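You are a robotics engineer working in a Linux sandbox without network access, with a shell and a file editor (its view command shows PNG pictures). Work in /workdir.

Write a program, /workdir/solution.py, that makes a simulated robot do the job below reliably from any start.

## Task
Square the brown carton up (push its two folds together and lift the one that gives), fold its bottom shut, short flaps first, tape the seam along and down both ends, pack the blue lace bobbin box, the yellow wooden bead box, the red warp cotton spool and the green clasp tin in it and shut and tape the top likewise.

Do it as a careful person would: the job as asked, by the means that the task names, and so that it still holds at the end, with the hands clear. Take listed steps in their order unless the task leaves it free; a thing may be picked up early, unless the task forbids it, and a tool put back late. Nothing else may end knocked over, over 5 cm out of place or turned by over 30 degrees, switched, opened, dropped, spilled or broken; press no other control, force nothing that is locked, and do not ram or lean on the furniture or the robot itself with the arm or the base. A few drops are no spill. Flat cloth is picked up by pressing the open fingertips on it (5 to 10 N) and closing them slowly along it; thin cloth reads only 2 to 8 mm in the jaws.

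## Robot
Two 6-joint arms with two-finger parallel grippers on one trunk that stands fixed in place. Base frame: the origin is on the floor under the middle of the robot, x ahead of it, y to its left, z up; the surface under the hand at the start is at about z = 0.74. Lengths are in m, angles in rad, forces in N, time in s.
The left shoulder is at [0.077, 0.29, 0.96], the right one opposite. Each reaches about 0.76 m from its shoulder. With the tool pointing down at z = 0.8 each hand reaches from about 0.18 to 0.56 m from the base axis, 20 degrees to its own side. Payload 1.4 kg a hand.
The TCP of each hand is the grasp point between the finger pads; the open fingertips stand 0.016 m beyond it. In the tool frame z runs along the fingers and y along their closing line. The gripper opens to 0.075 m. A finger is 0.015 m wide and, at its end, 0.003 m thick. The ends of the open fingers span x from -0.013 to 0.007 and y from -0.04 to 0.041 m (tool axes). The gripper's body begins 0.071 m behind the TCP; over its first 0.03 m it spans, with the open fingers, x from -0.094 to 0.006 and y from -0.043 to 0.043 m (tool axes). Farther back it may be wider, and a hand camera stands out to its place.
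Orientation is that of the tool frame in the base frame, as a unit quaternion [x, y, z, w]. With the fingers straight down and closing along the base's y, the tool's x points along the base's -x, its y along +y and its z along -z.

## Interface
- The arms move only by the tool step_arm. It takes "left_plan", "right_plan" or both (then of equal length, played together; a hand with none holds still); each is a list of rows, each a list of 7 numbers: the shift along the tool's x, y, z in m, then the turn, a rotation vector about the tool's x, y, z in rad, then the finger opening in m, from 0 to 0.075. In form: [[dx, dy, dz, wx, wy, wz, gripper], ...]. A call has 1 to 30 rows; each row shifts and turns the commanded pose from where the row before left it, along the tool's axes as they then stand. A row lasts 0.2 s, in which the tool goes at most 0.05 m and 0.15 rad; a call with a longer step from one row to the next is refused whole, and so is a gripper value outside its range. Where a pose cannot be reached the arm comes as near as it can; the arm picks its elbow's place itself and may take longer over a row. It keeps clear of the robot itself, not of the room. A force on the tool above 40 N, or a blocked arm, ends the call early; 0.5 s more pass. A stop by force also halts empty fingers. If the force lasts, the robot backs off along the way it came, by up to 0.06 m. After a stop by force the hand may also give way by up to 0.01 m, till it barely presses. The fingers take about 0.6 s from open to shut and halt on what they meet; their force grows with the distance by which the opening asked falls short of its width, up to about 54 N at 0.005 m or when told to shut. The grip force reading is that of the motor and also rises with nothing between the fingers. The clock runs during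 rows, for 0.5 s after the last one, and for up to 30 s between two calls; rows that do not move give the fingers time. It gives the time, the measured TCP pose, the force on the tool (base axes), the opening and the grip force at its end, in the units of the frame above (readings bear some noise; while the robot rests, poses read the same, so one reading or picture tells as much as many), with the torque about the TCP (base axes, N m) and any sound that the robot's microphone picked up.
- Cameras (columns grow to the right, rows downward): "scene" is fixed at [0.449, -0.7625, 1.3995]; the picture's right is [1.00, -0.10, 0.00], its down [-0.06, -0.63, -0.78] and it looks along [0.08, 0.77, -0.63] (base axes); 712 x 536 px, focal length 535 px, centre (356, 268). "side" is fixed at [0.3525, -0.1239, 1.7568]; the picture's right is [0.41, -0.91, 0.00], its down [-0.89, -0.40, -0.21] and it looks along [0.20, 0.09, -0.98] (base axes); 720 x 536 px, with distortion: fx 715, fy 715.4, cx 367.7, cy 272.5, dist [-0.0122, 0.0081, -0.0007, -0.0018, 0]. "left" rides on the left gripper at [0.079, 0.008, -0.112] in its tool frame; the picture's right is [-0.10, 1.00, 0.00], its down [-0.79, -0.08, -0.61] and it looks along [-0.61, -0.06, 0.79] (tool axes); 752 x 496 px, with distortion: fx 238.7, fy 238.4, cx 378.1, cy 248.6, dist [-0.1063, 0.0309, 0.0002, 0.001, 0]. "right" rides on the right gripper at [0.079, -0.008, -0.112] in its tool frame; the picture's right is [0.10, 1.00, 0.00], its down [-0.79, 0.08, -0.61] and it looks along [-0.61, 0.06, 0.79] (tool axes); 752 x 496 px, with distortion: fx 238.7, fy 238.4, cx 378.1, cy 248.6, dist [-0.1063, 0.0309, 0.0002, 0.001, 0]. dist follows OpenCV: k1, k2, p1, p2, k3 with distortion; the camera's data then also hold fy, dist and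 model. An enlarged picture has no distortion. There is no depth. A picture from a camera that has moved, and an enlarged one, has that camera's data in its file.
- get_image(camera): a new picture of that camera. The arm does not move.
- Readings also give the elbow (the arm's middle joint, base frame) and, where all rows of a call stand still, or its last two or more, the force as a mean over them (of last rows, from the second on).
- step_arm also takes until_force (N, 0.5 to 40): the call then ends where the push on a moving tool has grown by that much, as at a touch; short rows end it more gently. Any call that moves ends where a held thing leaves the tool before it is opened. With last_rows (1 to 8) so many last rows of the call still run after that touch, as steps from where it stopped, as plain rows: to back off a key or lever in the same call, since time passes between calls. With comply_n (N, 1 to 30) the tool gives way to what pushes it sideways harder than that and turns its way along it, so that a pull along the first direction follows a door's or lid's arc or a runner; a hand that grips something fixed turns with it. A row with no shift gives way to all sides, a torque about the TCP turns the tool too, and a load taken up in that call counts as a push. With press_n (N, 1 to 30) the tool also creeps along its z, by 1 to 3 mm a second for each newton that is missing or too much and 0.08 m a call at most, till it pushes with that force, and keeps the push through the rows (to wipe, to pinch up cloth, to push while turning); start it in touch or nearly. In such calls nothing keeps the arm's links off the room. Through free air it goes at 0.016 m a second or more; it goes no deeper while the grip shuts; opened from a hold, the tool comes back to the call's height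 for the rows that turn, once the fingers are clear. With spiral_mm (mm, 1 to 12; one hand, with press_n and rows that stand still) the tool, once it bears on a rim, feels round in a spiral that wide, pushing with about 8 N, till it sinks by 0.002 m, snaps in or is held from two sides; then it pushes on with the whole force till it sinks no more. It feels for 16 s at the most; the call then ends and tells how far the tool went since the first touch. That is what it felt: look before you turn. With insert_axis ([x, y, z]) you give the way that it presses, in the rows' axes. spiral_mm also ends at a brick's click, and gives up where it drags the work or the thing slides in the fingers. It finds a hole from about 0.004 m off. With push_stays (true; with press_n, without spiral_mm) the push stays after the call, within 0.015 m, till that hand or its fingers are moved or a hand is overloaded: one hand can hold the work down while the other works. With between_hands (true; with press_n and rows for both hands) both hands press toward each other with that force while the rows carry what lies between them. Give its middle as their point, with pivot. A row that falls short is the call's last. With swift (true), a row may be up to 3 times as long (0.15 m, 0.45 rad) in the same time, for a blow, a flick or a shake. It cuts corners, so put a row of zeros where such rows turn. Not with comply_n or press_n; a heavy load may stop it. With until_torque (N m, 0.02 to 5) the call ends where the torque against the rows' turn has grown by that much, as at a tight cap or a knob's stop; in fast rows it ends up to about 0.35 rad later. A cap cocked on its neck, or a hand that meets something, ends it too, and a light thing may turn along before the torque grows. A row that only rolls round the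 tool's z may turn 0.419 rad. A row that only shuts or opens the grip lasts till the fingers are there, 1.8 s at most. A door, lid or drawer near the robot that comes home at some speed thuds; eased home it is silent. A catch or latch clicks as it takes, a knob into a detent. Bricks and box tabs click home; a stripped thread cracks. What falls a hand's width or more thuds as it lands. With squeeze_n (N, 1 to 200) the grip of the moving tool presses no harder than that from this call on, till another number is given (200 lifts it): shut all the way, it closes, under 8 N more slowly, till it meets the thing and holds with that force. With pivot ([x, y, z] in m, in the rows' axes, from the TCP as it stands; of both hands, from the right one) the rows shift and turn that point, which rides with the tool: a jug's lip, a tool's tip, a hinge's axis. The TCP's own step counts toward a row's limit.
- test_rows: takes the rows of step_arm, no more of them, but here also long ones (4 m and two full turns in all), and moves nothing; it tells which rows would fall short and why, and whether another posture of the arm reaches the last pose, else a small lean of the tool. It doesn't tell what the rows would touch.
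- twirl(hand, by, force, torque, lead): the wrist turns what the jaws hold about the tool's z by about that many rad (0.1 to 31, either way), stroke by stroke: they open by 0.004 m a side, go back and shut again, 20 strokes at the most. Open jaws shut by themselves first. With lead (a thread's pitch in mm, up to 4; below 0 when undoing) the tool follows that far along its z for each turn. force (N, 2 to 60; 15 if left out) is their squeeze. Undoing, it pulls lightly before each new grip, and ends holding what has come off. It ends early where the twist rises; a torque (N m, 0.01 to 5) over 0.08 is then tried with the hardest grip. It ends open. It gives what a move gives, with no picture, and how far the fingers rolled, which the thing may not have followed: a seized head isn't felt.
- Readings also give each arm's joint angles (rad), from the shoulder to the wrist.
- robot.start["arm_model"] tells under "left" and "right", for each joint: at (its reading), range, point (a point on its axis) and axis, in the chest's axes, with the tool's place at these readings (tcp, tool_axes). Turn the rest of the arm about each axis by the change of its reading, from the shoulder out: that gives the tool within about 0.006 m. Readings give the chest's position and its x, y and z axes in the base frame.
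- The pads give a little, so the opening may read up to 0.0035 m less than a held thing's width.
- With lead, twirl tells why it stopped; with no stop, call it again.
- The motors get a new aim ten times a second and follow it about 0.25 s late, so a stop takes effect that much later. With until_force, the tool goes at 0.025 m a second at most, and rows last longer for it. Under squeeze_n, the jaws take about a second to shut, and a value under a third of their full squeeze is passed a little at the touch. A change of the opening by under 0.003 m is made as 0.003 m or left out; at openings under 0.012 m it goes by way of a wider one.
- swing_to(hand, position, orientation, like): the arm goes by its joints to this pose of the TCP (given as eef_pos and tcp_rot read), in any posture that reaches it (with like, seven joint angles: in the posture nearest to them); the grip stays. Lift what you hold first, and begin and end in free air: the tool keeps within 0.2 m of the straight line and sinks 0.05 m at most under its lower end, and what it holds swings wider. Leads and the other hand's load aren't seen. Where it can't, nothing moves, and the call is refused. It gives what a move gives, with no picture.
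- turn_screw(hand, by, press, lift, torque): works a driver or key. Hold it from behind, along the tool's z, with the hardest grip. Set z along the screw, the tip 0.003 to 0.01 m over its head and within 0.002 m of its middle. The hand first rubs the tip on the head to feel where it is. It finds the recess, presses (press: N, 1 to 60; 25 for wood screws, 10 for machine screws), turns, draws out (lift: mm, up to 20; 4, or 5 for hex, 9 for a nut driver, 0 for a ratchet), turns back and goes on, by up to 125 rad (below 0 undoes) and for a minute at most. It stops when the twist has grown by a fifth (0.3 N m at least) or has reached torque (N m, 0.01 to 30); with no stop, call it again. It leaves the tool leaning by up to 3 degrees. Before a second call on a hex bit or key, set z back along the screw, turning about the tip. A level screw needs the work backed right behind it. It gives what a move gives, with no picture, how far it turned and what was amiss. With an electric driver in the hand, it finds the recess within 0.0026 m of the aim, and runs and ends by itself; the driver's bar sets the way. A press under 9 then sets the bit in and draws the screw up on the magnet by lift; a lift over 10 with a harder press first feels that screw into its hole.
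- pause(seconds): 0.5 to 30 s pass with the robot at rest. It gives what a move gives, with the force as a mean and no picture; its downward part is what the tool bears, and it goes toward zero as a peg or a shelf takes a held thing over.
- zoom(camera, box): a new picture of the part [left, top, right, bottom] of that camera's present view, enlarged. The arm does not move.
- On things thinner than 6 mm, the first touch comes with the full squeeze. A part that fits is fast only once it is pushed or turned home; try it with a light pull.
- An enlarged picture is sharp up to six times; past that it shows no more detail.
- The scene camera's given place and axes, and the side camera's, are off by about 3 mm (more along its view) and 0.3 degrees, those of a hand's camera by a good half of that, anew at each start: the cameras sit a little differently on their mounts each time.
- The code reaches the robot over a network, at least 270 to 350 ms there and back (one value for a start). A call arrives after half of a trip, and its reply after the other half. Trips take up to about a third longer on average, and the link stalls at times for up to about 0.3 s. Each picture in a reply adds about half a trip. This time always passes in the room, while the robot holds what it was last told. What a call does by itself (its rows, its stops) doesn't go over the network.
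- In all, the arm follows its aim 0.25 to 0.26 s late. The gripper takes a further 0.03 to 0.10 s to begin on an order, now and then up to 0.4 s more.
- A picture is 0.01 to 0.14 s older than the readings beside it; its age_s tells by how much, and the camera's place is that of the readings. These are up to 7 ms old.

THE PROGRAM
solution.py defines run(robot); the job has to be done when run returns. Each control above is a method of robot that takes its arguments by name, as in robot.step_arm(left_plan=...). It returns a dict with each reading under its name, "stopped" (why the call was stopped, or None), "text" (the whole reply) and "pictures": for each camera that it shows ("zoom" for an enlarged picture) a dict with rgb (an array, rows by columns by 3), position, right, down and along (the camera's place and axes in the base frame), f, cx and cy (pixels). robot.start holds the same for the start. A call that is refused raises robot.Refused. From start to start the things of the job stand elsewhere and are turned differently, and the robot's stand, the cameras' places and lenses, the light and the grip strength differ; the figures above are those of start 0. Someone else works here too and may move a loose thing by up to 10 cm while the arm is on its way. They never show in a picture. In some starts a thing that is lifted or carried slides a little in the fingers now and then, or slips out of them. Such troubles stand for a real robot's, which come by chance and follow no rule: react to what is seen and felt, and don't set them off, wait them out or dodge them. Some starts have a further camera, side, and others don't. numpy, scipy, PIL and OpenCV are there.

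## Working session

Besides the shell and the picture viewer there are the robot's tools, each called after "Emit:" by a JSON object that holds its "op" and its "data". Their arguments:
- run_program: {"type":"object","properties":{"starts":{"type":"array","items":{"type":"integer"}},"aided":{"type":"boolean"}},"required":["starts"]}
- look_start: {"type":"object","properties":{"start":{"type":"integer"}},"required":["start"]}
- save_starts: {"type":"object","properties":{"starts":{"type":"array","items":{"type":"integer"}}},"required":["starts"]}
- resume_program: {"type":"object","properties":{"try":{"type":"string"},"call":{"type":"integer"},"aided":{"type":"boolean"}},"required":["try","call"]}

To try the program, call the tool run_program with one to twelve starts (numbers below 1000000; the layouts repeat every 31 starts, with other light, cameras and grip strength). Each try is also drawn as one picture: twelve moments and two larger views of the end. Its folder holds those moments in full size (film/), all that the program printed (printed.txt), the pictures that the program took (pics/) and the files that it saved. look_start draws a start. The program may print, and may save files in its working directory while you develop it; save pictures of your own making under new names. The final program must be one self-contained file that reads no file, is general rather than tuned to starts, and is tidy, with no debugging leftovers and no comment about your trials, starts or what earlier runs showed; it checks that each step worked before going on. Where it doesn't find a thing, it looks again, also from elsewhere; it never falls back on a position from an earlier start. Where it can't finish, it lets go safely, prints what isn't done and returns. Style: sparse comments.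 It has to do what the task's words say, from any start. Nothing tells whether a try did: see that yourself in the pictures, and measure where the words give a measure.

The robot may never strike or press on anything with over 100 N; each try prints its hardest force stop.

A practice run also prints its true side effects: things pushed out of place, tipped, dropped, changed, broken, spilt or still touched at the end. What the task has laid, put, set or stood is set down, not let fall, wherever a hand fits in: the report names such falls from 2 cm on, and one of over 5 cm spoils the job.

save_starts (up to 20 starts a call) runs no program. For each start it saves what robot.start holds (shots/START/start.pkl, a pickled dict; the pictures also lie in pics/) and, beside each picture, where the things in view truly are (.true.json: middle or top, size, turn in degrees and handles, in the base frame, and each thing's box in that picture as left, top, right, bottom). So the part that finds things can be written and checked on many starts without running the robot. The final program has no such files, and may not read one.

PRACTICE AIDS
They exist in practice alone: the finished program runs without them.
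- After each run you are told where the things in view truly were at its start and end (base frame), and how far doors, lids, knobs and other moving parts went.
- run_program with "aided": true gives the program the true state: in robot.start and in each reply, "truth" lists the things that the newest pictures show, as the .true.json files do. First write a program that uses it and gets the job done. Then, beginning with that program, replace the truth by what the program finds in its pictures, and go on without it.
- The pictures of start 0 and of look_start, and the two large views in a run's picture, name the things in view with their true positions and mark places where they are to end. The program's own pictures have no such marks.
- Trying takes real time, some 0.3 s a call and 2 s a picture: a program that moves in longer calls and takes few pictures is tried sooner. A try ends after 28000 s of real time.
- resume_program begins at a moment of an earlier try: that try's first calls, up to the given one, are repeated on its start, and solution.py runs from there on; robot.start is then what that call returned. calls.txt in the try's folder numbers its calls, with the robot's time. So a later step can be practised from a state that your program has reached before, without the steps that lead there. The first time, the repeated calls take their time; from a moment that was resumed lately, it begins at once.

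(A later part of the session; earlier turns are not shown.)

```bash
cd /workdir/src; cat f_things.py l_job.py k_pack.py i_gun.py
```

```text
# ---------------------------------------------------------------- loose things

def rest_pose(hand):
    return watching(hand, vec(0.47, -0.285 * SIDE[hand], TABLE), 0.26, rad(25))


def rest(A, hand):
    if not A.cmd[hand].near(rest_pose(hand), 0.02, 10):
        go(A, room(A), **{hand: rest_pose(hand)})


RESTING = {h: arm_balls(h, rest_pose(h), OPEN) for h in HANDS}


def seek(A, name):
    """Looks for a thing around its last place, then all over the table."""
    last = [A.things.pop(name).p] if name in A.things else []
    for target in last + [vec(0.48, y, TABLE) for y in (0.18, -0.45, -0.1)]:
        hand = min(HANDS, key=lambda h: abs(target[1] - shoulder(h)[1]))
        rest(A, other(hand))
        go(A, room(A), **{hand: watching(hand, target + 0.06 * UP, 0.24, rad(35))})
        pose = find(look_all(A), name, A.things)
        if pose:
            A.things[name] = pose
            return
    raise Trouble(f'the {name} is nowhere to be seen')


def whereabouts(A, name):
    if name not in A.things:
        seek(A, name)
    return A.things[name]


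def spot(A, name, *cameras):
    """Measures a thing's place anew; tells whether it is about where it was."""
    before = A.things[name]
    pose, fit = locate(A.look(*cameras), SHAPES[name], before, (0.012, 1e-3 if name in ROUND else 0.15))
    log('   spot', name, numbers(before), numbers(pose), round(fit.support, 2), int(fit.hits.sum()), true_of(A, name))
    if fit.support > 0.4:
        A.things[name] = pose
    else:
        seek(A, name)
    return fit.support > 0.4 and pose.near(before, 0.014, 12)


def take(A, hand, name, width, pose, opening):
    """Grips a thing after a last look at it; gives the pose of the grip."""
    grip = A.things[name].inv() * pose
    go(A, room(A), {hand: opening}, **{hand: eased(hand, pose.back(0.075), rad(3))})
    if not spot(A, name, hand):
        raise Trouble(f'the {name} has moved')
    pose = A.things[name] * grip
    A.move(**{hand: pose.back(0.035)})
    error = np.clip(A.read(hand).p - A.cmd[hand].p, -0.006, 0.006)
    A.move(**{hand: pose.shifted(-0.7 * error)}, step=0.015, rest=1)
    A.jaws(hand, 0, 30 if name in ROUND else 12 if name in ITEMS else 200)
    narrowest = min(ITEMS[name][1]) if name in ITEMS else width
    if not narrowest - 0.008 < A.opening(hand) < width + 0.018:
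        raise Trouble(f'the fingers missed the {name}')
    A.held[hand] = name, min(width, A.opening(hand)), pose, opening
    return pose


def release(A, hand, pose):
    opening = A.held.pop(hand)[3]
    A.load[hand] = NOTHING
    A.jaws(hand, opening)
    A.move(**{hand: eased(hand, pose.back(0.075), rad(3))})


def set_down(A, hand, pose):
    """Lowers the load till the table bears it; it may hang lower in the fingers than it was taken."""
    for height, step in (0.02, 0.025), (0.009, 0.011), (-0.001, 0.007):
        A.move(**{hand: pose.shifted(height * UP)}, step=step, rest=int(height < 0))
        if A.read(hand).p[2] > A.cmd[hand].p[2] + 0.0065:
            break
    release(A, hand, pose)


def outline_points(name, pose):
    centre, half = bounds(pose, SHAPES[name])
    grid = np.mgrid[-1:1:9j, -1:1:5j, 0:1].reshape(3, -1).T
    return np.column_stack([centre(grid * half)[:, :2], np.full(len(grid), TABLE + 0.005), np.zeros(len(grid))])


def free_place(A, name, wish, gap, taken=()):
    """A place near the wish where a thing lies on the table, outside the taken areas and if possible that far from all else."""
    boxes, best, least = room(A, name), None, 1.0
    for shift in sorted(np.mgrid[-0.24:0.25:0.015, -0.24:0.25:0.015, 0:1].reshape(3, -1).T, key=np.linalg.norm):
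        points, far = outline_points(name, wish.shifted(shift)), np.linalg.norm(shift)
        if far < least and np.percentile(A.inland(points), 15) > 0.016 and all(clear_of_box(points, *box) > 0.014 for box in taken):
            lack = max(0, 1 - min(clear_of_box(points, *box) for box in boxes) / gap)
            if lack < 0.55 and far + 0.12 * lack < least:
                best, least = wish.shifted(shift), far + 0.12 * lack
    if best is None:
        raise Trouble(f'the table has no room for the {name}')
    return best


def hardship(hand, pose, opening, boxes, gap=0.006):
    """Zero for a pose well within reach and clear of everything, one at the limit of either."""
    clear = clear_of_room(arm_balls(hand, pose, opening), boxes)
    return max(0, 1 - margin(hand, [pose]) / rad(9)) ** 2 + max(0, 1 - clear / gap) ** 2


def crowding(hand, poses, opening):
    """The like for the distance from the other arm at rest."""
    return 3 * max(0, 1 - min(clear_of_balls(arm_balls(hand, p, opening), RESTING[other(hand)]) for p in poses) / 0.035) ** 2


def item_grip(name, pitch, depth, along=0.0):
    R = frame(mix(-UP, heading(0), pitch), -heading(0))
    return Pose(vec(along, 0, ITEMS[name][1][2] - depth) + R @ (0.003, 0, -0.008), R)


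def draw(A, name, ends, goal, force):
    """Slides a thing that cannot be gripped where it lies toward the goal, with the shut fingertips on its top between two ends."""
    def touch(hand, lean, aside, spin, share):
        top = ends[0] + share * (ends[1] - ends[0]) - 0.016 * unit(way)
        out = heading(bearing(top - shoulder(hand)) + aside)
        R = frame(mix(-UP, out, lean), -out) @ rot_z(spin)
        pose = Pose(top - R @ (-0.003 - 0.01 * np.clip(4 * R[2, 0], -1, 1), 0, TIP), R)
        return pose.back(0.03).shifted(0.025 * UP), pose, pose.shifted(way), pose.shifted(way + 0.04 * UP)

    def plan(hand):
        def cost(lean, aside, spin, share):
            poses = touch(hand, lean, aside, spin, share)
            wishes = lean, aside / 3, spin / 3, share - 0.5
            return np.square(wishes).sum() + 3 * sum(hardship(hand, pose, 0, boxes, 0.01) for pose in poses) + crowding(hand, poses, 0)
        x, price = cheapest(cost, (0, 1.05), (-1.5, 1.5), (-1.6, 1.6), (0, 1))
        log('   draw', hand, name, way.round(3), np.degrees(x[:3]).round(), x[3], round(price, 2))
        return price, hand, touch(hand, *x)

    def leeway(way):
        points = np.vstack([outline_points(name, here.shifted(t * way)) for t in (0.5, 1)])
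        return min(0.01, np.percentile(A.inland(points), 15), *[clear_of_box(points, *box) for box in boxes])

    here, boxes = A.things[name], close_room(A, name)
    way = max((length * heading(bearing(goal - here.p) + rad(a)) for a in (0, 20, -20, 40, -40, 60, -60) for length in (0.09, 0.06)), key=leeway)
    price, hand, (above, start, end, away) = min(map(plan, HANDS))
    if price > 12:
        raise Trouble(f'the {name} is out of reach')
    rest(A, other(hand))
    go(A, room(A), {hand: 0}, **{hand: above})
    pushes = [leaning(hand, start.toward(end, t), force * (pull * unit(way) - UP)) for t, pull in ((0, 0), (0.2, 0.33), (1, 0.33))]
    A.move(**{hand: [start] + pushes}, step=0.008)
    A.move(**{hand: [end, away]})
    seek(A, name)


def plan_shift(A, hand, name, goal):
    """The easiest way to move an item."""
    _, width, height = ITEMS[name][1]
    boxes, loose = close_room(A, name), name not in ROUND

    def way(spin, pitch, side, opening, depth, swing):
        start = A.things[name].turned(UP, spin if name in ROUND else np.pi * round(spin / np.pi))
        grip, end = item_grip(name, pitch, depth), goal.turned(UP, swing)
        return start, (start * grip).turned(start.R[:, 0], side, start((0, 0, height - depth))), end, end * grip

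    def cost(spin, pitch, side, opening, depth, swing):
        start, pick, _, put = way(spin, pitch, side, opening, depth, swing)
        wishes = pitch / 1.2, side / 0.3, (0.018 - depth) / 0.02, loose * wrap(swing, np.pi) / 0.6
        poses = put, put.back(0.075), pick.back(0.075)
        return (np.square(wishes).sum() + crowding(hand, poses[1:], opening) + 3 * sum(hardship(hand, p, opening, boxes) for p in poses)
                + 3 * hardship(hand, pick, opening, boxes + [bounds(start, SHAPES[name])]))

    x, price = cheapest(cost, (-np.pi, np.pi), (-0.5, 1.05), (-0.4 * loose, 0.4 * loose), (width + 0.012, min(OPEN, width + 0.03)),
                        (0.008, 0.02), (-np.pi, np.pi))
    log('   plan', hand, name, numbers(A.things[name])[:2].round(2), goal.p[:2].round(2), np.degrees(x[[1, 2, 5]]).round(), x[3:5], round(price, 2))
    return price, *way(*x)[1:], x[3]


def shift_item(A, name, goals):
    length, width, height = ITEMS[name][1]
    for bearable in 1.6, 1.6, 3, 8:
        plans = {h: plan_shift(A, h, name, goals[h]) for h in HANDS}
        hand = min(HANDS, key=lambda h: plans[h][0] + 0.2 * SIDE[h])
        price, pick, end, put, opening = plans[hand]
        if price < bearable:
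            break
        draw(A, name, A.things[name]([(s * (length - width) / 2, 0, height) for s in (-1, 1)]), goals['left'].p, 8)
    else:
        raise Trouble(f'the {name} gives no hold')
    rest(A, other(hand))
    pick = take(A, hand, name, width, pick, opening)
    A.load[hand] = item_balls(name, put.inv() * end)
    A.move(**{hand: eased(hand, pick.shifted(0.065 * UP), rad(3))})
    go(A, room(A, name), **{hand: eased(hand, put.shifted(0.065 * UP), rad(3))})
    set_down(A, hand, put)
    A.things[name] = end
    spot(A, name, hand)


def item_balls(name, pose):
    length, width, height = ITEMS[name][1]
    return placed(pose, np.array([(x, 0, height / 2, 0.55 * width) for x in np.linspace(-0.5, 0.5, 3) * (length - width)]))


# ---------------------------------------------------------------- the job

WORKPLACE = [(on_table((0.44, -0.2, 0)), (0.18, 0.185, 0.1)), (on_table((0.42, 0, 0)), (0.16, 0.03, 0.1)),
             (on_table((0.395, 0, 0)), (0.135, 0.085, 0.1))]


def get_ready(A):
    A.calibrate(A.survey())
    A.squaring, A.taping = squaring_place(A), taping_place(A)
    log('   places', numbers(A.squaring), numbers(A.taping))
    for name in SHAPES:
        whereabouts(A, name)


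def clear_table(A):
    """Takes the tape gun and the items out of the carton's way."""
    def put_aside(A, name):
        points = outline_points(name, whereabouts(A, name))
        if any(clear_of_box(points, *box) < gap for boxes, gap in ((WORKPLACE, 0), (sweep, 0.012)) for box in boxes):
            wishes = {'left': on_table((0.47, 0.25, 0)), 'right': on_table((0.47, 0.1, 0))}
            shift_item(A, name, {h: free_place(A, name, wish, 0.033, sweep + WORKPLACE) for h, wish in wishes.items()})

    flat = whereabouts(A, 'carton')
    sweep = [bounds(flat.toward(A.squaring, t), SHAPES['carton']) for t in np.linspace(0.2, 1, 5)]
    insist(A, ready_gun, sweep)
    for name in sorted(ITEMS, key=lambda n: whereabouts(A, n).p[0] > 0.6):
        insist(A, put_aside, name)


def open_up(A):
    for _ in range(8):
        see_flat(A)
        start = A.things['carton']
        if start.near(A.squaring, 0.022, 7):
            return square(A)
        drag(A, on_table((*A.squaring.p[:2], start.yaw + np.clip(wrap(A.squaring.yaw - start.yaw), -0.6, 0.6))))
    raise Trouble('the flat carton does not come to its place')


def shut(A, most):
    inspect(A)
    if A.carton.upper[:2].max() < rad(25):
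        if not A.carton.place.near(A.taping, 0.11, 52):
            bring(A, A.taping)
        before = A.carton.upper.copy()
        fold_short(A, most)
        views = inspect(A)
        if not A.carton.short_flaps_down(views[0]):
            A.carton.upper = np.minimum(before, 0)
            raise Trouble('a short flap stays up')
    if not A.carton.place.near(A.taping, 0.03, 9):
        bring(A, A.taping, 0.03, 9)
    fold_long(A)
    inspect(A, 0.12)
    if A.carton.upper[:2].min() < rad(32):
        raise Trouble('a long flap stays up')


def seal(A):
    bring(A, A.taping, 0.025, 6.5)
    tape(A)
    views = inspect(A)
    near_end = watching('right', A.carton.pose((0, -0.1, -0.03)), 0.18, rad(54), rad(75))
    go(A, room(A), right=eased('right', near_end * flat_pose((0, 0, 0), rad(22))))
    contrast = A.carton.taped(views + A.look('right'), 10)
    log('   taped', contrast)
    if contrast.min() < 0.05:
        raise Trouble('the tape does not cover the seam and both ends')


def open_top(A):
    bring(A, PACKING, 0.018, 6)
    spread(A)
    A.doubts = A.carton.variants([2, 3], rad(-5))
    inspect(A, 0.15)
    if A.carton.upper[2:].max() > rad(-16):
        raise Trouble('a short flap stands in the way')


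def put_back(A):
    right_gun(A)
    bring_gun(A, A.home)
    rest(A, 'right')


def withdraw(A, hand):
    if hand in A.held:
        name, _, pose, _ = A.held[hand]
        rest(A, other(hand))
        A.move(**{hand: eased(hand, A.read(hand).back(0.03).shifted(0.06 * UP))})
        go(A, room(A, name), **{hand: eased(hand, pose.shifted(0.08 * UP))})
        set_down(A, hand, pose)
    A.load[hand] = NOTHING
    A.move(**{hand: A.read(hand)}, grip={hand: min(OPEN, A.opening(hand) + 0.008)}, squeeze_n=200)
    if A.read(hand).p[2] < TABLE + 0.3:
        A.move(**{hand: eased(hand, A.read(hand).back(0.06).shifted(0.02 * UP))}, step=0.02)
    A.reset(hand)


def let_go(A):
    """Draws both hands back and sets down what is held; an arm that finds no way is first swung to its side."""
    for h in sorted(HANDS, key=lambda h: h in A.held):
        for again in False, True:
            try:
                if again:
                    A.reset(h, tool(h, rad([-10, 5, 85, 65, 90, 0])))
                withdraw(A, h)
                break
            except (Trouble, A.robot.Refused) as trouble:
                print(f'While letting go: {trouble}')
                log('!!LETGO', trouble)


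def insist(A, step, *arguments):
    for _ in range(12):
        try:
            if A.held:
                raise Trouble('a hand cannot set its load down')
            return step(A, *arguments)
        except (Trouble, A.robot.Refused) as trouble:
            print(f'Setback: {trouble}')
            log('!!SETBACK', step.__name__, trouble)
            reason = trouble
            let_go(A)
    raise Stuck(reason)


JOB = [('find the things', get_ready),
       ('make room', clear_table),
       ('square the carton up', open_up),
       ('stand it bottom up', upend),
       ('fold the bottom shut', shut, 157),
       ('tape the bottom', seal),
       ('change ends', change_ends),
       ('turn the carton over', turn_over),
       ('open the top', open_top),
       *[(f'pack the {name}', pack, name) for name in ITEMS],
       ('fold the top shut', shut, 150),
       ('tape the top', seal),
       ('put the tape gun back', put_back)]


# ---------------------------------------------------------------- packing

STAGE = on_table((0.405, 0.055, rad(8)))
FLOOR = -0.099
# Where in the carton each item is lowered, and how far it is then slid along the seam.
SLOTS = dict(zip(ITEMS, ((0.012, 0.015, 0), (-0.014, 0.046, 0.011), (-0.012, -0.022, 0.015), (-0.004, -0.063, 0))))


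def contents(A, *without):
    return [bounds(A.carton.pose * pose, SHAPES[name]) for name, pose in A.packed.items() if name not in without]


def plan_pack(A, name):
    """The right hand's grip that suits both the item where it lies and a free place in the carton."""
    length, width, height = ITEMS[name][1]
    *wish, slide = SLOTS[name]
    outside, inside = close_room(A, name), A.carton.panels()[:8] + contents(A)
    opening = min(OPEN, width + 0.024)
    corners = item_shape(name)
    rim = np.column_stack([np.vstack([corners, (corners + np.roll(corners, 2, axis=0)) / 2]), np.zeros(2 * len(corners))])

    def way(spin, pitch, depth, along, lean, x, y, swing):
        start = A.things[name].turned(UP, spin if name in ROUND else np.pi * round(spin / np.pi))
        grip = item_grip(name, pitch, depth, along * (length - width))
        slot = A.carton.pose * flat_pose((x, y, FLOOR), np.copysign(np.pi / 2, y) + swing)
        end = slot.turned(slot.R[:, 0], lean)
        return slot, start * grip, end.shifted((slot.p[2] - end(corners)[:, 2].min()) * UP) * grip

    def cost(spin, pitch, depth, along, lean, x, y, swing):
        slot, pick, put = way(spin, pitch, depth, along, lean, x, y, swing)
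        wishes = (0.018 - depth) / 0.02, along / 2, lean / 0.4, (x - wish[0]) / 0.03, (y - wish[1]) / 0.03, swing / 0.5
        gap = min(clear_of_box(placed(slot, rim), *box) for box in inside)
        return (np.square(wishes).sum() + max(0, 1 - gap / 0.012) ** 2
                + sum(hardship('right', pose, opening, outside, 0.012) for pose in (pick, pick.back(0.075)))
                + hardship('right', put.shifted(slide * A.carton.pose.R[:, 1]), width + 0.004, inside, 0.008))

    x, price = cheapest(cost, (-np.pi, np.pi), (-0.55, 0.65), (0.01, 0.02), (-0.8, 0.8), (-0.2, 0.2), (-0.03, 0.03), (-0.07, 0.07), (-0.3, 0.3))
    log('   pack', name, np.degrees(x[[0, 1, 4, 7]]).round(), x[[2, 3, 5, 6]], round(price, 2))
    return price, *way(*x), opening


def over_carton(A, pose):
    return eased('right', A.carton.pose * pose.shifted(0.195 * UP), rad(3))


def find_packed(A, name, *guesses):
    """Looks for the item on the carton's floor, and notes its place if it is there."""
    def coloured(fit):
        outline = views[1].project(A.carton.pose(slot(fit.x)(item_shape(name))))
        inside = cv2.fillConvexPoly(np.zeros(views[1].rgb.shape[:2], np.uint8), cv2.convexHull(np.rint(outline).astype(np.int32)), 1)
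        return ITEMS[name][0].covers(views[1].rgb[inside > 0] / views[1].grey).sum() > 0.025 * inside.sum()

    slot = lambda x: flat_pose((*x[:2], FLOOR), x[2])
    views = look_all(A)
    carton = A.carton.fitted(views)
    A.carton = carton if carton.support > 0.45 else A.carton
    hiding = [pose(CUBE * half) for pose, half in A.carton.panels()[:8] + contents(A, name)]
    parts = lambda x: [(s, paint, hiding) for s, paint, _ in moved(A.carton.pose * slot(x), SHAPES[name])]
    anywhere = np.mgrid[-0.04:0.04:4j, -0.07:0.07:5j, 0:2.4:1j if name in ROUND else 4j].reshape(3, -1).T
    for tries, enough in ([numbers(g) for g in guesses], 0.35), (anywhere, 0.45):
        fits = [Fit(views, parts, x, (0.012, 0.012, 1e-3 if name in ROUND else 0.2)).solve(24) for x in tries]
        fit = max(filter(coloured, fits), key=lambda f: f.support, default=None)
        if fit:
            log('   packed', name, fit.x, round(fit.support, 2), int(fit.hits.sum()), true_of(A, name))
        if fit and fit.support > enough:
            A.packed[name] = slot(fit.x)
            return True
    return False


def shove(A, name, pose):
    """Pushes an item against the far wall, to leave room for the fingers beside it."""
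    x, y, _ = pose.p
    half = ITEMS[name][1][1] / 2

    def at(x, height):
        return A.carton.pose * tip_pose((x, y, FLOOR + height), (0.1 + 4.5 * x, 0.15, -1), (0, -1, 0))

    near, far = x - half - 0.014, 0.0685 - 2 * half - 0.001
    A.move(right=at(near, 0.06), grip={'right': 0})
    A.move(right=at(near, 0.012), step=0.015)
    A.move(right=[at(far, 0.012), at(far - 0.008, 0.012), at(0, 0.06)], step=0.01)
    return flat_pose((0.068 - half, y, FLOOR), np.pi / 2)


def pack(A, name):
    width = ITEMS[name][1][1]
    bring(A, PACKING, 0.035, 12)
    if name not in A.things:
        rest(A, 'left')
        go(A, room(A), right=over_carton(A, flat_pose((0, -0.02, FLOOR), np.pi / 2) * item_grip(name, 0.2, 0.015)))
        if find_packed(A, name):
            return
        seek(A, name)
    stage = free_place(A, name, STAGE, 0.02)
    if np.linalg.norm(A.things[name].p - stage.p) > 0.04 or plan_pack(A, name)[0] > 1:
        shift_item(A, name, {h: stage for h in HANDS})
    rest(A, 'left')
    price, slot, pick, put, opening = plan_pack(A, name)
    if price > 2.5 or np.linalg.norm(A.things[name].p - stage.p) > 0.06:
        raise Trouble(f'the {name} lies awkwardly')
    slot, put = [A.carton.pose.inv() * pose for pose in (slot, put)]
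    pick = take(A, 'right', name, width, pick, opening)
    A.load['right'] = item_balls(name, pick.inv() * A.things[name])
    A.move(right=eased('right', pick.shifted(0.09 * UP), rad(3)))
    A.carton = approach(A, None, right=over_carton(A, put))
    box, slide = A.carton.pose, vec(0, SLOTS[name][2], 0)
    del A.things[name]
    A.move(right=[over_carton(A, put), box * put.shifted(0.05 * UP)], step=0.02)
    A.move(right=box * put.shifted(0.014 * UP), step=0.012)
    error = np.clip(A.read('right').p - A.cmd['right'].p, -0.004, 0.004)
    log('   lowering', error)
    A.move(right=[(box * put.shifted(d)).shifted(-0.7 * error) for d in (0, slide)], step=0.007, rest=1)
    del A.held['right']
    A.load['right'], slot = NOTHING, slot.shifted(slide)
    A.jaws('right', width + 0.006)
    A.move(right=box * put.shifted(slide).back(0.04), step=0.015)
    if not A.packed:
        slot = shove(A, name, slot)
    A.move(right=[eased('right', box * put.shifted(0.1 * UP), rad(3)), over_carton(A, put)])
    A.jaws('right', OPEN)
    if not find_packed(A, name, slot):
        raise Trouble(f'the {name} is not seen in the carton')


# ---------------------------------------------------------------- the tape gun

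def handle_grip(gun, back, tilt, side):
    """From above, whichever side the gun lies on."""
    along, (x, y, z) = heading(gun.yaw), (gun * GUN_MIDDLE)((-back, 0.033, 0))
    return Pose((x, y, max(z - 0.007, TABLE + 0.022)), frame(mix(-UP, along, rad(tilt)), side * along))


HANDLE = 0.024
GUN_READY = on_table((0.43, -0.53, rad(58)))
GUN_TOPPLING, GUN_TURNING = on_table((0.47, -0.46, rad(-15))), on_table((0.455, -0.48, rad(150))) * ON_HUB
WORK_GRIP = (GUN_READY * GUN_MIDDLE).inv() * handle_grip(GUN_READY, 0.19, 25, 1)
GUN_BALLS = np.array([(-0.105, 0.058, 0, 0.059), (0, 0, 0, 0.03), (-0.04, 0.02, 0, 0.035), (-0.27, 0.033, 0, 0.022)])


def on_edge(gun):
    return abs(gun.R[2, 2]) < 0.5


def shift_gun(A, goal):
    """Carries the gun just over the table, and turns it as far as the wrist allows."""
    def way(grip):
        return [start.toward(end, k / 4) * start.inv() * grip for k in range(5)]

    def ease(grip):
        return min(margin('right', [p.shifted(up * UP) for p in way(grip) for up in (0, 0.03)]), rad(8))

    start = A.things['gun']
    tilts = (range(20, 50, 5), range(5, 30, 5)) if on_edge(start) else (range(-10, 50, 5), range(-25, 30, 5))
    grips = [handle_grip(start, 0.24 if on_edge(start) else 0.22, tilt, side) for side, some in zip((-1, 1), tilts) for tilt in sorted(some, key=abs)]
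    for share in 1, 0.75, 0.5, 0.25:
        end = goal if share == 1 else free_place(A, 'gun', Pose(goal.p, start.toward(goal, share).R), 0.02)
        grip = max(grips, key=ease)
        log('   shift', share, numbers(start), numbers(end), grips.index(grip), round(np.degrees(ease(grip))))
        if ease(grip) > 0:
            break
    else:
        roll = start(SHAPES['gun'][0][0][0])
        return draw(A, 'gun', [vec(*roll.mean(axis=0)[:2], roll[:, 2].max() + 0.002)] * 2, vec(0.38, -0.44, TABLE), 18)
    grip = take(A, 'right', 'gun', HANDLE, grip, 0.05)
    start = A.things['gun']
    A.home = A.home or start
    A.move(right=[p.shifted(0.028 * UP) for p in way(grip)], step=0.02)
    set_down(A, 'right', way(grip)[-1])
    A.things['gun'] = end
    spot(A, 'gun', 'right')


def bring_gun(A, goal):
    for _ in range(6):
        if A.things['gun'].R[2] @ goal.R[2] < 0.95:
            break
        shift_gun(A, goal)
        if A.things['gun'].near(goal, 0.025, 12):
            return
    raise Trouble('the tape gun does not come to its place')


def topple_gun(A):
    """Tips the gun from its edge to the right, till it lies down by itself."""
    grip = take(A, 'right', 'gun', HANDLE, handle_grip(A.things['gun'], 0.24, 20, -1), 0.05)
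    along = heading(A.things['gun'].yaw)
    edge = vec(*grip.p[:2], TABLE) - 0.028 * np.cross(UP, along)
    way = [grip.turned(along, a, edge).shifted(0.005 * UP) for a in rad([0, 20, 40, 50, 60])]
    while len(way) > 3 and margin('right', way[-1:]) < rad(10):
        way.pop()
    A.move(right=way, turn=0.07, rest=1, loose=True)
    release(A, 'right', way[-1])
    seek(A, 'gun')


def flip_gun(A):
    """Lifts the handle's end till the gun hangs loosely between the pads, and lays it down the other way."""
    def at(ahead, up, lean):
        gun = A.things['gun']
        return handle_grip(gun, arm, -lean, 1).shifted(ahead * heading(gun.yaw) + up * UP)

    arm = 0.245
    take(A, 'right', 'gun', HANDLE, at(0, 0, 20), 0.05)
    A.jaws('right', 0, 10)
    A.move(right=[at(arm * (1 - np.cos(a)), arm * np.sin(a), 24) for a in rad([15, 30, 45, 60])] + [at(0.15, 0.255, 24)], step=0.012, rest=5, loose=True)
    A.jaws('right', 0)
    A.move(right=[at(0.18, 0.24, 70), at(0.18, 0.185, 70)], step=0.012, turn=0.07, loose=True)
    A.jaws('right', 0, 10)
    A.move(right=[at(0.212, 0.13, 50), at(0.237, 0.07, 35), at(arm, 0.008, 22)], step=0.012, rest=1, loose=True)
    release(A, 'right', at(arm, 0.008, 22))
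    seek(A, 'gun')


def right_gun(A):
    """Puts the gun on its back plate again after a fall."""
    gun = whereabouts(A, 'gun')
    if on_edge(gun):
        bring_gun(A, free_place(A, 'gun', GUN_TOPPLING * on_table((*gun(0.029 * UP)[:2], gun.yaw)).inv() * gun, 0.04))
        topple_gun(A)
    if A.things['gun'].R[2, 2] < -0.5:
        bring_gun(A, free_place(A, 'gun', GUN_TURNING, 0.03))
        flip_gun(A)
    if A.things['gun'].R[2, 2] < 0.5:
        raise Trouble('the tape gun does not lie on its back plate')


def ready_gun(A, taken=()):
    """Moves the gun if it lies in the way, or so that the hand cannot take it for taping."""
    right_gun(A)
    gun = A.things['gun']
    grip, points = gun * GUN_MIDDLE * WORK_GRIP, outline_points('gun', gun)
    in_way = any(clear_of_box(points, *box) < 0.01 for box in taken)
    if in_way or margin('right', [grip, grip.back(0.075)]) < rad(12):
        place = free_place(A, 'gun', GUN_READY, 0.02, taken)
        if in_way or not gun.near(place, 0.02, 6):
            bring_gun(A, place)


def hub_in_view(A):
    """The outline of the held gun's red hub in the hand camera's picture."""
    view, = A.look('right')
    red = Paint(2, 13, 0.33).covers(cv2.blur(view.rgb, (5, 5)) / view.grey).astype(np.uint8)
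    inside = view.project((A.read('right') * WORK_GRIP.inv())([(-0.118, 0.058, 0.026)]))[0]
    blobs = [cv2.convexHull(c) for c in cv2.findContours(red, cv2.RETR_EXTERNAL, cv2.CHAIN_APPROX_SIMPLE)[0]]
    if not blobs:
        raise Trouble('the tape gun is not seen in the hand')
    return max(blobs, key=lambda blob: cv2.pointPolygonTest(blob, tuple(inside), True)).astype(np.float32)


def check_seat(A, seat):
    hub = hub_in_view(A)
    shared = cv2.intersectConvexConvex(hub, seat)[0] / max(cv2.contourArea(hub), cv2.contourArea(seat), 1)
    log('   seat', round(shared, 3), cv2.contourArea(hub))
    if shared < 0.93:
        raise Trouble('the tape gun has slid in the fingers')


def take_gun(A):
    ready_gun(A)
    pose = take(A, 'right', 'gun', HANDLE, A.things['gun'] * GUN_MIDDLE * WORK_GRIP, 0.05)
    A.home = A.home or A.things['gun']
    seat = hub_in_view(A)
    A.load['right'] = placed(WORK_GRIP.inv(), GUN_BALLS)
    A.move(right=pose.shifted(0.15 * UP))
    check_seat(A, seat)
    return seat


def lay_gun(A):
    pose = A.held['right'][2]
    go(A, room(A, 'gun'), right=pose.shifted(0.12 * UP))
    A.move(right=pose.shifted(0.04 * UP))
    set_down(A, 'right', pose)
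```

```bash
cd /workdir/src; cat x_draw.py x_gun.py; cat e_find.py | sed -n 1,218p
```

```text
def run(robot):
    A, S = begin(robot, CK)
    def step(f, *a):
        log('==== STEP', f.__name__, a[:1], A.state['time'])
        insist(A, f, *a)
    def stage(A, name):
        whereabouts(A, name)
        shift_item(A, name, {h: free_place(A, name, on_table((0.45, 0.2, 0)), 0.02) for h in HANDS})
        log('   is', name, numbers(A.things[name]), true_of(A, name))
    def slide(A, name):
        length, width, height = ITEMS[name][1]
        before = whereabouts(A, name)
        draw(A, name, before([(s * (length - width) / 2, 0, height) for s in (-1, 1)]), before.p + (0, 0.1 * np.sign(0.2 - before.p[1]), 0), 8)
        log('   slid', name, numbers(before), numbers(A.things[name]), true_of(A, name))
    def away(A, name, k):
        # put it far out with the long side along the fingers, then let the program fetch it
        yaw = rad((60, -50, 85)[k])
        goal = free_place(A, name, on_table((0.665, (0.2, 0.3, 0.1)[k], yaw)), 0.02)
        price, pick, end, put, opening = plan_shift(A, 'left', name, on_table((0.53, goal.p[1], yaw)))
        pick = take(A, 'left', name, ITEMS[name][1][1], pick, opening)
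        grip = A.things[name].inv() * pick
        mid = free_place(A, name, on_table((0.5, goal.p[1], yaw)), 0.02)
        mid = min((mid, mid.turned(UP, np.pi)), key=lambda m: -margin('left', [m * grip]))
        A.move(left=[pick.shifted(0.06 * UP), (mid * grip).shifted(0.06 * UP)])
        set_down(A, 'left', mid * grip)
        A.things[name] = mid
        rest(A, 'left')
        for x in (0.09, 0.075):
            here = A.things[name]
            draw(A, name, [here((0, 0, ITEMS[name][1][2]))] * 2, here.p + (1, 0, 0), 8)
        log('   far', name, numbers(A.things[name]), true_of(A, name))
    try:
        step(get_ready)
        far = max(list(ITEMS)[:2], key=lambda n: np.linalg.norm(A.things[n].p - shoulder('left')))
        step(stage, far)
        for k in range(3):
            step(away, far, k)
            step(stage, far)
    except Stuck:
        pass
def run(robot):
    A, S = begin(robot, CK)
    rng = np.random.default_rng(int(abs(robot.start['left_eef_pos'][0]) * 1e5))
    def step(f, *a):
        log('==== STEP', f.__name__, A.state['time'])
        try:
            insist(A, f, *a)
        except Stuck as e:
            log('STUCK', e)
            raise
        finally:
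            show(A, 'right')
            log('   gun', 'gun' in A.things and (numbers(A.things['gun']), A.things['gun'].R[2, 2]), true_of(A, 'gun'))
    def draw(A):
        draw_gun(A, A.things['gun'].shifted((0.08, 0.02, 0)))
        draw_gun(A, A.things['gun'].shifted((-0.08, -0.02, 0)))
    def overturn(A):
        if whereabouts(A, 'gun').R[2, 2] > 0.5:
            bring_gun(A, free_place(A, 'gun', GUN_TURNING * ON_HUB.inv(), 0.03))
            flip_gun(A)
    def drop(A):
        take_gun(A)
        box = Pose(A.taping.p + 0.168 * UP, A.taping.R)
        goal = taper(box, -0.17, -0.04, 0, x=-0.03)
        t = rng.uniform(0.1, 1)
        log('   drop at', t)
        qa, qb = joints('right', A.cmd['right'])[0], joints('right', goal)[0]
        A.travel(right=tool('right', qa + t * (qb - qa)))
        A.held.clear(); A.things.pop('gun'); A.load['right'] = NOTHING
        A.jaws('right', 0.04)
        let_go(A)
        whereabouts(A, 'gun')
    try:
        step(get_ready); step(clear_table)
        A.home = A.home or A.things['gun']
        pass
        for _ in range(3):
            step(drop); step(ready_gun)
    except Stuck:
        pass


# ---------------------------------------------------------------- finding things

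CELL = 0.005
GRID = np.stack(np.meshgrid(np.arange(-0.12, 0.95, CELL), np.arange(-0.8, 0.6, CELL), indexing='ij'), axis=-1)
FAULT_SPREAD = vec(0.008, 0.015, 0.02, 0.035, 0.025, 0.045, 0.008, 0.008, 0.008, 0.004, 0.004, 0.004)
SURVEY = {'left': rad([(26, 8, 94, 62, 86, -51), (-1, 10, 109, 44, 54, -87), (81, 9, 134, 36, 145, -93),
                       (75, -1, 140, 13, 136, -83), (-8, -23, 147, 44, 40, 87), (37, 27, 86, 54, 90, 40)]),
          'right': rad([(18, 10, 100, 59, 94, -33), (7, 5, 124, 33, 77, -85), (62, -29, 147, 58, 139, -102),
                        (40, -7, 114, 61, 130, 14), (-15, 31, 88, 76, 52, 93), (-30, -2, 151, 8, 39, 96)])}


class Plan:
    """The table from above, put together from several views."""

    def __init__(self, views, height=0.02):
        points = np.dstack([GRID, np.full(GRID.shape[:2], TABLE + height)])
        self.colours = [v.colours(points) for v in views]
        self.weights = [v.sees(points.reshape(-1, 3)).reshape(GRID.shape[:2]) * v.focal[0] ** 2 * max(v.pose.p[2] - TABLE - height, 0)
                        / np.linalg.norm(points - v.pose.p, axis=2) ** 3 for v in views]

    def share(self, test):
        return (sum(w * test(c) for c, w in zip(self.colours, self.weights)) / (sum(self.weights) + 1e-9)).astype(np.float32)

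    def spots(self, parts, period=np.pi):
        """The likeliest places of a thing on the grey table, best first."""
        parts = [(np.vstack(solids), self.share(paint.covers)) for solids, paint, _ in parts if isinstance(paint, Paint)]
        span = int(max(np.linalg.norm(corners[:, :2], axis=1).max() for corners, _ in parts) / CELL) + 6
        yaws = np.arange(0, period, rad(6 if span > 25 else 18))
        scores = np.zeros((len(yaws), *GRID.shape[:2]))
        for score, yaw in zip(scores, yaws):
            for corners, share in parts:
                inside = np.zeros((2 * span + 1,) * 2, np.uint8)
                corners = flat_pose((0, 0, 0), yaw)(corners)[:, 1::-1] / CELL + span
                cv2.fillConvexPoly(inside, cv2.convexHull(np.rint(corners).astype(np.int32)), 1)
                around = cv2.dilate(inside, np.ones((11, 11))) - inside
                score += cv2.filter2D(share, -1, inside / inside.sum() - around / around.sum(), borderType=cv2.BORDER_CONSTANT)
        best = scores.max(axis=0) * np.minimum(ndimage.uniform_filter(self.share(GREY.covers), 2 * span + 9) / 0.35, 1)
        peaks = np.argwhere((best == ndimage.maximum_filter(best, 15)) & (best > 0.04))
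        peaks = sorted(map(tuple, peaks), key=lambda p: -best[p])[:8]
        log('   spots', [(GRID[p], round(best[p], 2)) for p in peaks])
        return [on_table((*GRID[p], yaws[scores[:, p[0], p[1]].argmax()])) for p in peaks]


def slots_side(views, pose):
    """The flat carton's pose, turned so that the slots of its upper layer lie on its left half."""
    def darkness(y):
        total = 0
        for v in views:
            line = pose([(x, y, 0.01) for x in (-0.11, -0.09, -0.07, 0.07, 0.09, 0.11)])
            across = line[v.sees(line)][:, None] + np.arange(-0.012, 0.0121, 0.001)[:, None] * pose.R[:, 1]
            light = v.sample(v.rgb, v.project(across))[..., 0]
            total += (1 - light.min(axis=1) / (np.median(light, axis=1) + 1)).sum()
        return total
    return pose if darkness(0.03) > darkness(-0.03) else pose.turned(UP, np.pi)


def locate(views, parts, guess, spread=(0.015, 0.15), reach=24):
    place = lambda x: on_table(x) * on_table(numbers(guess)).inv() * guess
    fit = Fit(views, lambda x: moved(place(x), parts), numbers(guess), np.repeat(spread, (2, 1))).solve(reach)
    return place(fit.x), fit


def find(views, name, known, plan=None):
    """The thing's pose on the table, or None."""
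    plan = plan or Plan(views)
    if name == 'gun':
        lies = zip((ON_PLATE, ON_HUB, *ON_EDGE), [plan] * 2 + [Plan(views, 0.035)] * 2 + [Plan(views, 0.09)])
        guesses = [g * lie for lie, seen in lies for g in seen.spots(moved(lie, SHAPES[name]), 2 * np.pi)[:3]]
    else:
        gun = [bounds(known['gun'], SHAPES['gun'])] if name in ITEMS and 'gun' in known else []
        guesses = [g for g in plan.spots(SHAPES[name]) if clear_of_room(vec((*g.p + 0.02 * UP, 0)), gun) > 0][:3]
    best, most = None, 0.4
    for guess in guesses:
        turns = rad([0, 45, 90, 135] if name in ITEMS and name not in ROUND else [0])
        pose, fit = max((locate(views, SHAPES[name], guess.turned(UP, a), (0.012, 0.2)) for a in turns), key=lambda found: found[1].support)
        if name == 'carton':
            pose, fit = locate(views, SHAPES[name], slots_side(views, pose), (0.005, 0.03), 8)
        log('   find', name, numbers(pose), round(pose.R[2, 2]), round(fit.support, 2), int(fit.hits.sum()))
        if fit.support > most and fit.hits.sum() > 15:
            best, most = pose, fit.support
        if most > 0.6:
            break
    return best


def table_map(views, things):
    """For each cell of the grid, how far inside the table's open top it lies."""
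    def hull(cells):
        return cv2.fillConvexPoly(np.zeros(GRID.shape[:2], np.uint8), cv2.convexHull(np.rint(cells[:, ::-1]).astype(np.int32)), 1) > 0

    grey = Plan(views, 0).share(lambda c: GREY.covers(c) & (np.abs(np.log(c[..., 1] + 0.01)) < 0.45)) > 0.5
    covered = {name: hull((pose(np.vstack([s for solids, _, _ in SHAPES[name] for s in solids]))[:, :2] - GRID[0, 0]) / CELL)
               for name, pose in things.items()}
    top = grey | ndimage.binary_dilation(np.any(list(covered.values()), axis=0), iterations=3)
    parts = ndimage.label(ndimage.binary_opening(top, iterations=3))[0]
    top = parts == np.median(parts[covered['carton']])
    top = ndimage.binary_fill_holes(top) & hull(np.argwhere(ndimage.binary_opening(top & grey, iterations=3)))
    return ndimage.distance_transform_edt(top) * CELL


def find_leaflet(views):
    """A box for the leaflet that leans on the table, in a list; the list is empty if there is none."""
    def sheet(x):
        return on_table(x) * Pose((0, 0, 0), rot_y(rad(30))) * flat_pose((0, 0, 0.1485), 0)

    pale = Plan(views, 0).share(lambda c: (hue_and_depth(c)[1] < 0.22) & (c[..., 1] > 1.25))
    yaws, scores = rad(np.arange(-70, 41, 4)), []
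    for yaw in yaws:
        foot, around = np.zeros((2, 111, 111))
        for mask, points in (foot, np.mgrid[0.01:0.01:1j, -0.2:0.2:30j]), (around, np.mgrid[-0.02:-0.02:1j, -0.2:0.2:20j]), \
                            (around, np.mgrid[-0.01:0.02:5j, -0.24:0.24:2j]):
            mask[tuple(np.rint(rot_z(yaw)[:2, :2] @ points.reshape(2, -1) / CELL + 55).astype(int))] = 1
        scores.append(cv2.filter2D(pale, -1, foot / foot.sum() - around / around.sum(), borderType=cv2.BORDER_CONSTANT))
    k, *cell = np.unravel_index(np.argmax(scores), np.shape(scores))
    fit = Fit(views, lambda x: [([sheet(x)(CUBE * (0.001, 0.21, 0.1485))], Label(), [])], (*GRID[tuple(cell)], yaws[k]), (0.015, 0.015, 0.06)).solve()
    log('   leaflet', np.max(scores), GRID[tuple(cell)], yaws[k], fit.x, fit.support)
    return [(sheet(fit.x) * flat_pose((0.03, 0, 0), 0), vec(0.03, 0.21, 0.1485))] * int(fit.support > 0.3)


class Robot(Arms):
    """The arms and the cameras, and where the things are."""

    def __init__(self, robot):
        super().__init__(robot)
        pictures = robot.start['pictures']
        self.mount = {h: self.reading(h).inv() * camera_pose(pictures[h]) for h in HANDS}
        self.fixed = {c: (camera_pose(p), (0.003, 0.005)) for c, p in pictures.items() if c not in HANDS}
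        self.packed, self.doubts, self.leaflet = {}, [], []
        self.carton = self.table = self.home = self.squaring = self.taping = None
        self.load = {h: NOTHING for h in HANDS}
        self.sink = 0.0

    def view(self, camera, pic):
        balls = {h: arm_balls(h, self.read(h), self.opening(h), self.load[h]) for h in HANDS}
        if camera in self.fixed:
            pose, slack = self.fixed[camera]
            return View(pic, pose, np.vstack(list(balls.values())) + (0, 0, 0, 0.018), camera, slack)
        pose = self.read(camera) * self.mount[camera]
        own = balls.pop(camera)
        own = own[np.linalg.norm(own[:, :3] - pose.p, axis=1) > own[:, 3] + 0.078] + (0, 0, 0, 0.008)
        view = View(pic, pose, np.vstack([own, balls.popitem()[1] + (0, 0, 0, 0.018)]), camera)
        view.reading = self.reading(camera)
        return view

    def inland(self, points):
        return ndimage.map_coordinates(self.table, ((np.atleast_2d(points)[:, :2] - GRID[0, 0]) / CELL).T, order=0)

    def look(self, *cameras):
        return [self.view(c, self.robot.get_image(camera=c)['pictures'][c]) for c in cameras]

    def aim(self, view, fault):
        return actual(view.name, view.reading, fault) * self.mount[view.name]

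    def adopt(self, hand, fault, views):
        self.correct(hand, fault)
        for v in views:
            if v.name == hand:
                pose = self.aim(v, fault)
                v.balls, v.pose = placed(pose * v.pose.inv(), v.balls), pose

    def calibrate(self, views):
        """Finds the things, and from their outlines in all views the faults of the arms."""
        carton = Plan(views, 0.01).spots(SHAPES['carton'])
        if not carton:
            raise Trouble('no flat carton is in sight')
        x, spread = numbers(carton[0]), (0.012, 0.012, 0.06)
        for h in 'right', 'left':
            fit = Fit([v for v in views if v.name == h or v.name in self.fixed], lambda x: moved(on_table(x), SHAPES['carton']),
                      np.r_[x, np.zeros(12)], np.r_[spread, FAULT_SPREAD],
                      lambda x, v: self.aim(v, x[3:]) if v.name == h else v.pose).solve(42)
            log('   arm', h, fit.x, fit.support)
            x, spread = fit.x[:3], (0.004, 0.004, 0.015)
            self.adopt(h, fit.x[3:], views)
        plan, found = Plan(views), {}
        for name in SHAPES:
            if pose := find(views, name, found, plan):
                found[name] = pose
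        if 'carton' not in found:
            raise Trouble('the flat carton is not seen clearly')
        faults = lambda x, h: x[12:24] if h == 'right' else x[:12]
        fit = Fit(views, lambda x: [p for k, name in enumerate(found) for p in moved(on_table(x[24 + 3 * k:]), SHAPES[name])],
                  np.r_[np.zeros(24), np.ravel([numbers(p) for p in found.values()])],
                  np.r_[FAULT_SPREAD, FAULT_SPREAD, (0.02, 0.02, 0.1) * len(found)],
                  lambda x, v: self.aim(v, faults(x, v.name)) if v.name in HANDS else v.pose)
        fit.all[:24] = np.r_[FAULT['left'], FAULT['right']]
        fit.improve(12).improve(6).improve(4)
        log('   all', fit.x[:12], fit.x[12:24], round(fit.support, 2), (fit.hits.sum(axis=1) / (fit.counts.sum(axis=1) + 1)).round(2))
        for h in HANDS:
            self.adopt(h, faults(fit.x, h), views)
        for k, v in enumerate(views):
            if v.name in self.fixed:
                self.fixed[v.name] = fit.camera(k), (0.0015, 0.0015)
        self.things.update({name: on_table(fit.x[24 + 3 * k:]) for k, name in enumerate(found)})
        self.table, self.leaflet = table_map(views, self.things), find_leaflet(views)

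    def feel(self, **poses):
        """Lowers the fingertips onto the table, and corrects their length by the height at which they bear."""
        self.move(**{h: p.shifted(0.008 * UP) for h, p in poses.items()}, step=0.02)
        for depth in np.arange(0.002, 0.025, 0.005):
            self.move(**{h: p.shifted(-depth * UP) for h, p in poses.items()}, rest=1)
            for h in [h for h, p in poses.items() if self.read(h).p[2] - p.p[2] + depth > 0.0055]:
                tips = placed(self.read(h), hand_balls(self.opening(h)))
                longer = ((tips[:, 2] - tips[:, 3]).min() - TABLE) / -poses.pop(h).R[2, 2]
                log('   longer', h, longer)
                self.mount[h] = self.mount[h].shifted((0, 0, -longer))
                self.correct(h, FAULT[h] + longer * np.eye(12)[11])
            if not poses:
                return
        raise Trouble('a fingertip found no table to stand on')

    def survey(self):
        views = [self.view(c, pic) for c, pic in self.robot.start['pictures'].items()]
        for left, right in zip(SURVEY['left'], SURVEY['right']):
            go(self, [PLATFORM, (flat_pose((0.5, 0, TABLE), 0), (0.5, 0.8, 0.06))], left=tool('left', left), right=tool('right', right))
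            views += self.look(*HANDS)
        return views
```

```bash
cd /workdir/src; cat f_carton.py; ls ../runs | tail -20
```

```text
# ---------------------------------------------------------------- watching the carton

class Carton:
    """The opened carton: its pose, its skew and the angles of the flaps at both ends."""

    def __init__(self, pose, skew=0.0, upper=(0, 0, 0, 0), lower=(0, 0, 0, 0)):
        self.pose, self.skew, self.upper, self.lower = pose, skew, np.array(upper, float), np.array(lower, float)
        self.middle = pose((0, 0, -0.05))
        self.place = on_table((*self.middle[:2], bearing(pose.R[:, 1]) - np.pi / 2))
        self.tilt = np.arctan2(self.place.R[:, 0] @ pose.R[:, 2], pose.R[2, 2])
        self.support = 0.0

    def parts(self):
        return moved(self.pose, open_carton(self.skew, self.upper, self.lower))

    def bounds(self):
        return bounds(self.pose, open_carton(self.skew, self.upper, self.lower))

    def panels(self):
        """Boxes for the walls and the flaps."""
        walls = [(flat_pose((0, 0, -0.05), 0).shifted(s * vec(*at, 0)), vec(*half, 0.05)) for s in (1, -1)
                 for at, half in (((0.07, 0), (0.0015, 0.1)), ((0, 0.1), (0.07, 0.0015)))]
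        return [(self.pose * pose, half) for pose, half in walls + flaps(1, self.upper) + flaps(-1, self.lower)]

    def resting(self, place, tilt):
        """This carton on the table, its middle over the place, rolled about the seam's direction."""
        pose = place * Pose((0, 0, 0), rot_y(tilt)) * flat_pose((0, 0, 0.05), 0)
        lowest = pose(np.vstack(open_carton(self.skew, self.upper, self.lower)[0][0]))[:, 2].min()
        return Carton(pose.shifted((TABLE - lowest) * UP), self.skew, self.upper, self.lower)

    def other_end(self):
        return Carton(self.pose * Pose((0, 0, -0.1), rot_y(np.pi)), -self.skew, self.lower[[1, 0, 2, 3]], self.upper[[1, 0, 2, 3]])

    def fitted(self, views, loose=0.06, hanging=False):
        def carton(x):
            pose = self.pose.turned(self.pose.R[:, 1], x[4]).turned(UP, x[3], self.middle).shifted(x[:3])
            return Carton(pose, x[5], x[6:10], x[10:])
        spread = (0.008, 0.008, 0.008, 0.06, 0.2, 0.04) if hanging else (0.012, 0.012, 1e-4, 0.08, 1e-4, 0.04)
        fit = Fit(views, lambda x: carton(x).parts(), np.r_[np.zeros(5), self.skew, self.upper, self.lower],
                  np.r_[spread, loose * np.ones(4), np.where(self.lower > 1, 1e-4, 0.04)]).solve()
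        found = carton(fit.x)
        found.support = fit.support
        log('   carton', numbers(found.place), np.degrees([found.place.yaw, found.tilt, found.skew, *found.upper, *found.lower]).round(),
            round(fit.support, 2))
        return found

    def sought(self, views):
        """This carton where its bulk best covers what is brown in the views."""
        points = np.dstack([GRID[::3, ::3], np.full(GRID[::3, ::3].shape[:2], TABLE + 0.08)]).reshape(-1, 3)
        points = points[np.linalg.norm(points - self.middle, axis=1) < 0.42]
        seen = [points[v.sees(points)] for v in views]
        brown = [np.where(CARD.covers(v.colours(p)), 1, -1) for v, p in zip(views, seen)]
        planes = np.unique(ConvexHull(self.place.inv()(np.vstack(self.parts()[0][0]))).equations.round(3), axis=0)

        def cost(*x):
            back = on_table(x).inv()
            return -sum(b[np.isfinite(struck(planes, back(v.pose.p), (p - v.pose.p) @ back.R.T))].sum() for v, p, b in zip(views, seen, brown))
        here = numbers(self.place)
        return self.resting(on_table(cheapest(cost, *zip(here - (0.16, 0.16, 1), here + (0.16, 0.16, 1)))[0]), self.tilt)

    def variants(self, which, angle):
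        """This carton with one or both of two upper flaps at another angle."""
        return [Carton(self.pose, self.skew, np.where(np.isin(range(4), some), angle, self.upper), self.lower)
                for some in (which[:1], which[1:], which)]

    def short_flaps_down(self, view):
        """Where an upright short flap would be, a look along the seam meets the dark inside or the table."""
        def gone(y):
            points = self.pose(np.mgrid[-0.055:0.055:12j, y:y:1j, 0.012:0.058:12j].reshape(3, -1).T)
            colours = view.colours(points[view.sees(points)])
            if len(colours) < 50:
                return False
            dark, light = np.percentile(colours[:, 0] + 0.05, (5, 95))
            log('   gone', round(CARD.covers(colours).mean(), 2), round(light / dark, 1))
            return CARD.covers(colours).mean() < 0.5 or light > 5 * dark
        return gone(0.1) and gone(-0.1)

    def taped(self, views, percentile):
        """How much redder the carton is along the seam than beside it: on top, and down both ends."""
        def contrast(points, normal, aside):
            lines = [self.pose(vec(*points) + (x + aside, 0, 0)) for x in (-0.048, -0.011, 0.011, 0.048)]
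            best = np.full(len(points), -1.0)
            for v in views:
                if unit(v.pose.p - lines[1].mean(axis=0)) @ self.pose.R @ normal > 0.35:
                    red = np.array([np.log(v.colours(line) + 0.03) @ (1, -1, 0) for line in lines])
                    seen = np.all([v.sees(line) for line in lines], axis=0)
                    best[seen] = np.maximum(best, red[1:3].min(axis=0) - red[::3].min(axis=0))[seen]
            return np.percentile(best, percentile)
        faces = [([(0, y, 0.002) for y in np.linspace(-0.085, 0.085, 12)], UP)]
        faces += [([(0, s * 0.1015, z) for z in np.linspace(-0.04, -0.01, 8)], vec(0, s, 0)) for s in (1, -1)]
        return vec(*[max(contrast(*face, aside) for aside in (-0.008, 0, 0.008)) for face in faces])


def watching(hand, target, distance=0.25, lean=rad(38), aside=0.0):
    out = heading(bearing(target - shoulder(hand)) + aside)
    R = frame(mix(-UP, out, lean), -out)
    p = target - R @ (-0.01, 0, distance)
    return eased(hand, Pose(p + max(0, 0.235 - (p - shoulder(hand)) @ out) * out, R))


def bounds(pose, parts):
    corners = np.vstack([s for solids, _, _ in parts for s in solids])
    return Pose(pose((corners.min(axis=0) + corners.max(axis=0)) / 2), pose.R), np.ptp(corners, axis=0) / 2


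def room(A, *without):
    """Boxes that the hands keep clear of."""
    boxes = [PLATFORM, WALL] + A.leaflet + [bounds(pose, SHAPES[name]) for name, pose in A.things.items() if name not in without]
    return boxes + ([A.carton.bounds()] if A.carton and 'carton' not in without else [])


def close_room(A, name):
    """The boxes around a thing, with the opened carton's walls and flaps one by one."""
    return room(A, name, 'carton') + A.carton.panels()[:8] if A.carton else room(A, name)


def look_all(A):
    return A.look(*HANDS, *A.fixed)


def step_back(A, target, aside=0.0):
    go(A, room(A), left=watching('left', target, 0.28, rad(48), rad(-20) + aside), right=watching('right', target, aside=rad(8) + aside),
       grip={h: OPEN for h in HANDS})


def inspect(A, loose=0.06):
    """Steps back from the opened carton and measures it; searches for it if it is not as supposed."""
    def merit(carton):
        return carton.support + 0.15 * (carton.lower.max() > 1 and (carton.other_end().taped(views, 40) > 0.1).any())

    guesses, views = [A.carton] + A.doubts, []
    for aside, enough in (0, 0.49), (rad(25), 0.46), (rad(-20), 0.42):
        step_back(A, A.carton.middle, aside)
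        views += look_all(A)
        found = max((g.fitted(views, loose) for g in guesses), key=merit)
        if found.support < 0.6:
            found = max([g.sought(views).fitted(views, loose).fitted(views, loose) for g in guesses] + [found], key=merit)
        if found.support > enough:
            A.carton, A.doubts = found, []
            truth(A)
            return views
    raise Trouble('the carton is not seen clearly')


def approach(A, grip, **poses):
    """Brings the hands near the opened carton, and makes sure that it is still there."""
    go(A, room(A), grip, **poses)
    found = A.carton.fitted(look_all(A))
    if found.support < 0.35 or not found.place.near(A.carton.place, 0.015, 8):
        raise Trouble('the carton has moved')
    return found
080_start44
081_start100
081_start101
081_start102
081_start103
081_start104
081_start105
081_start106
081_start107
081_start108
081_start109
081_start110
081_start111
082_start104
082_start106
082_start3
082_start35
083_start106
083_start3
083_start34
```

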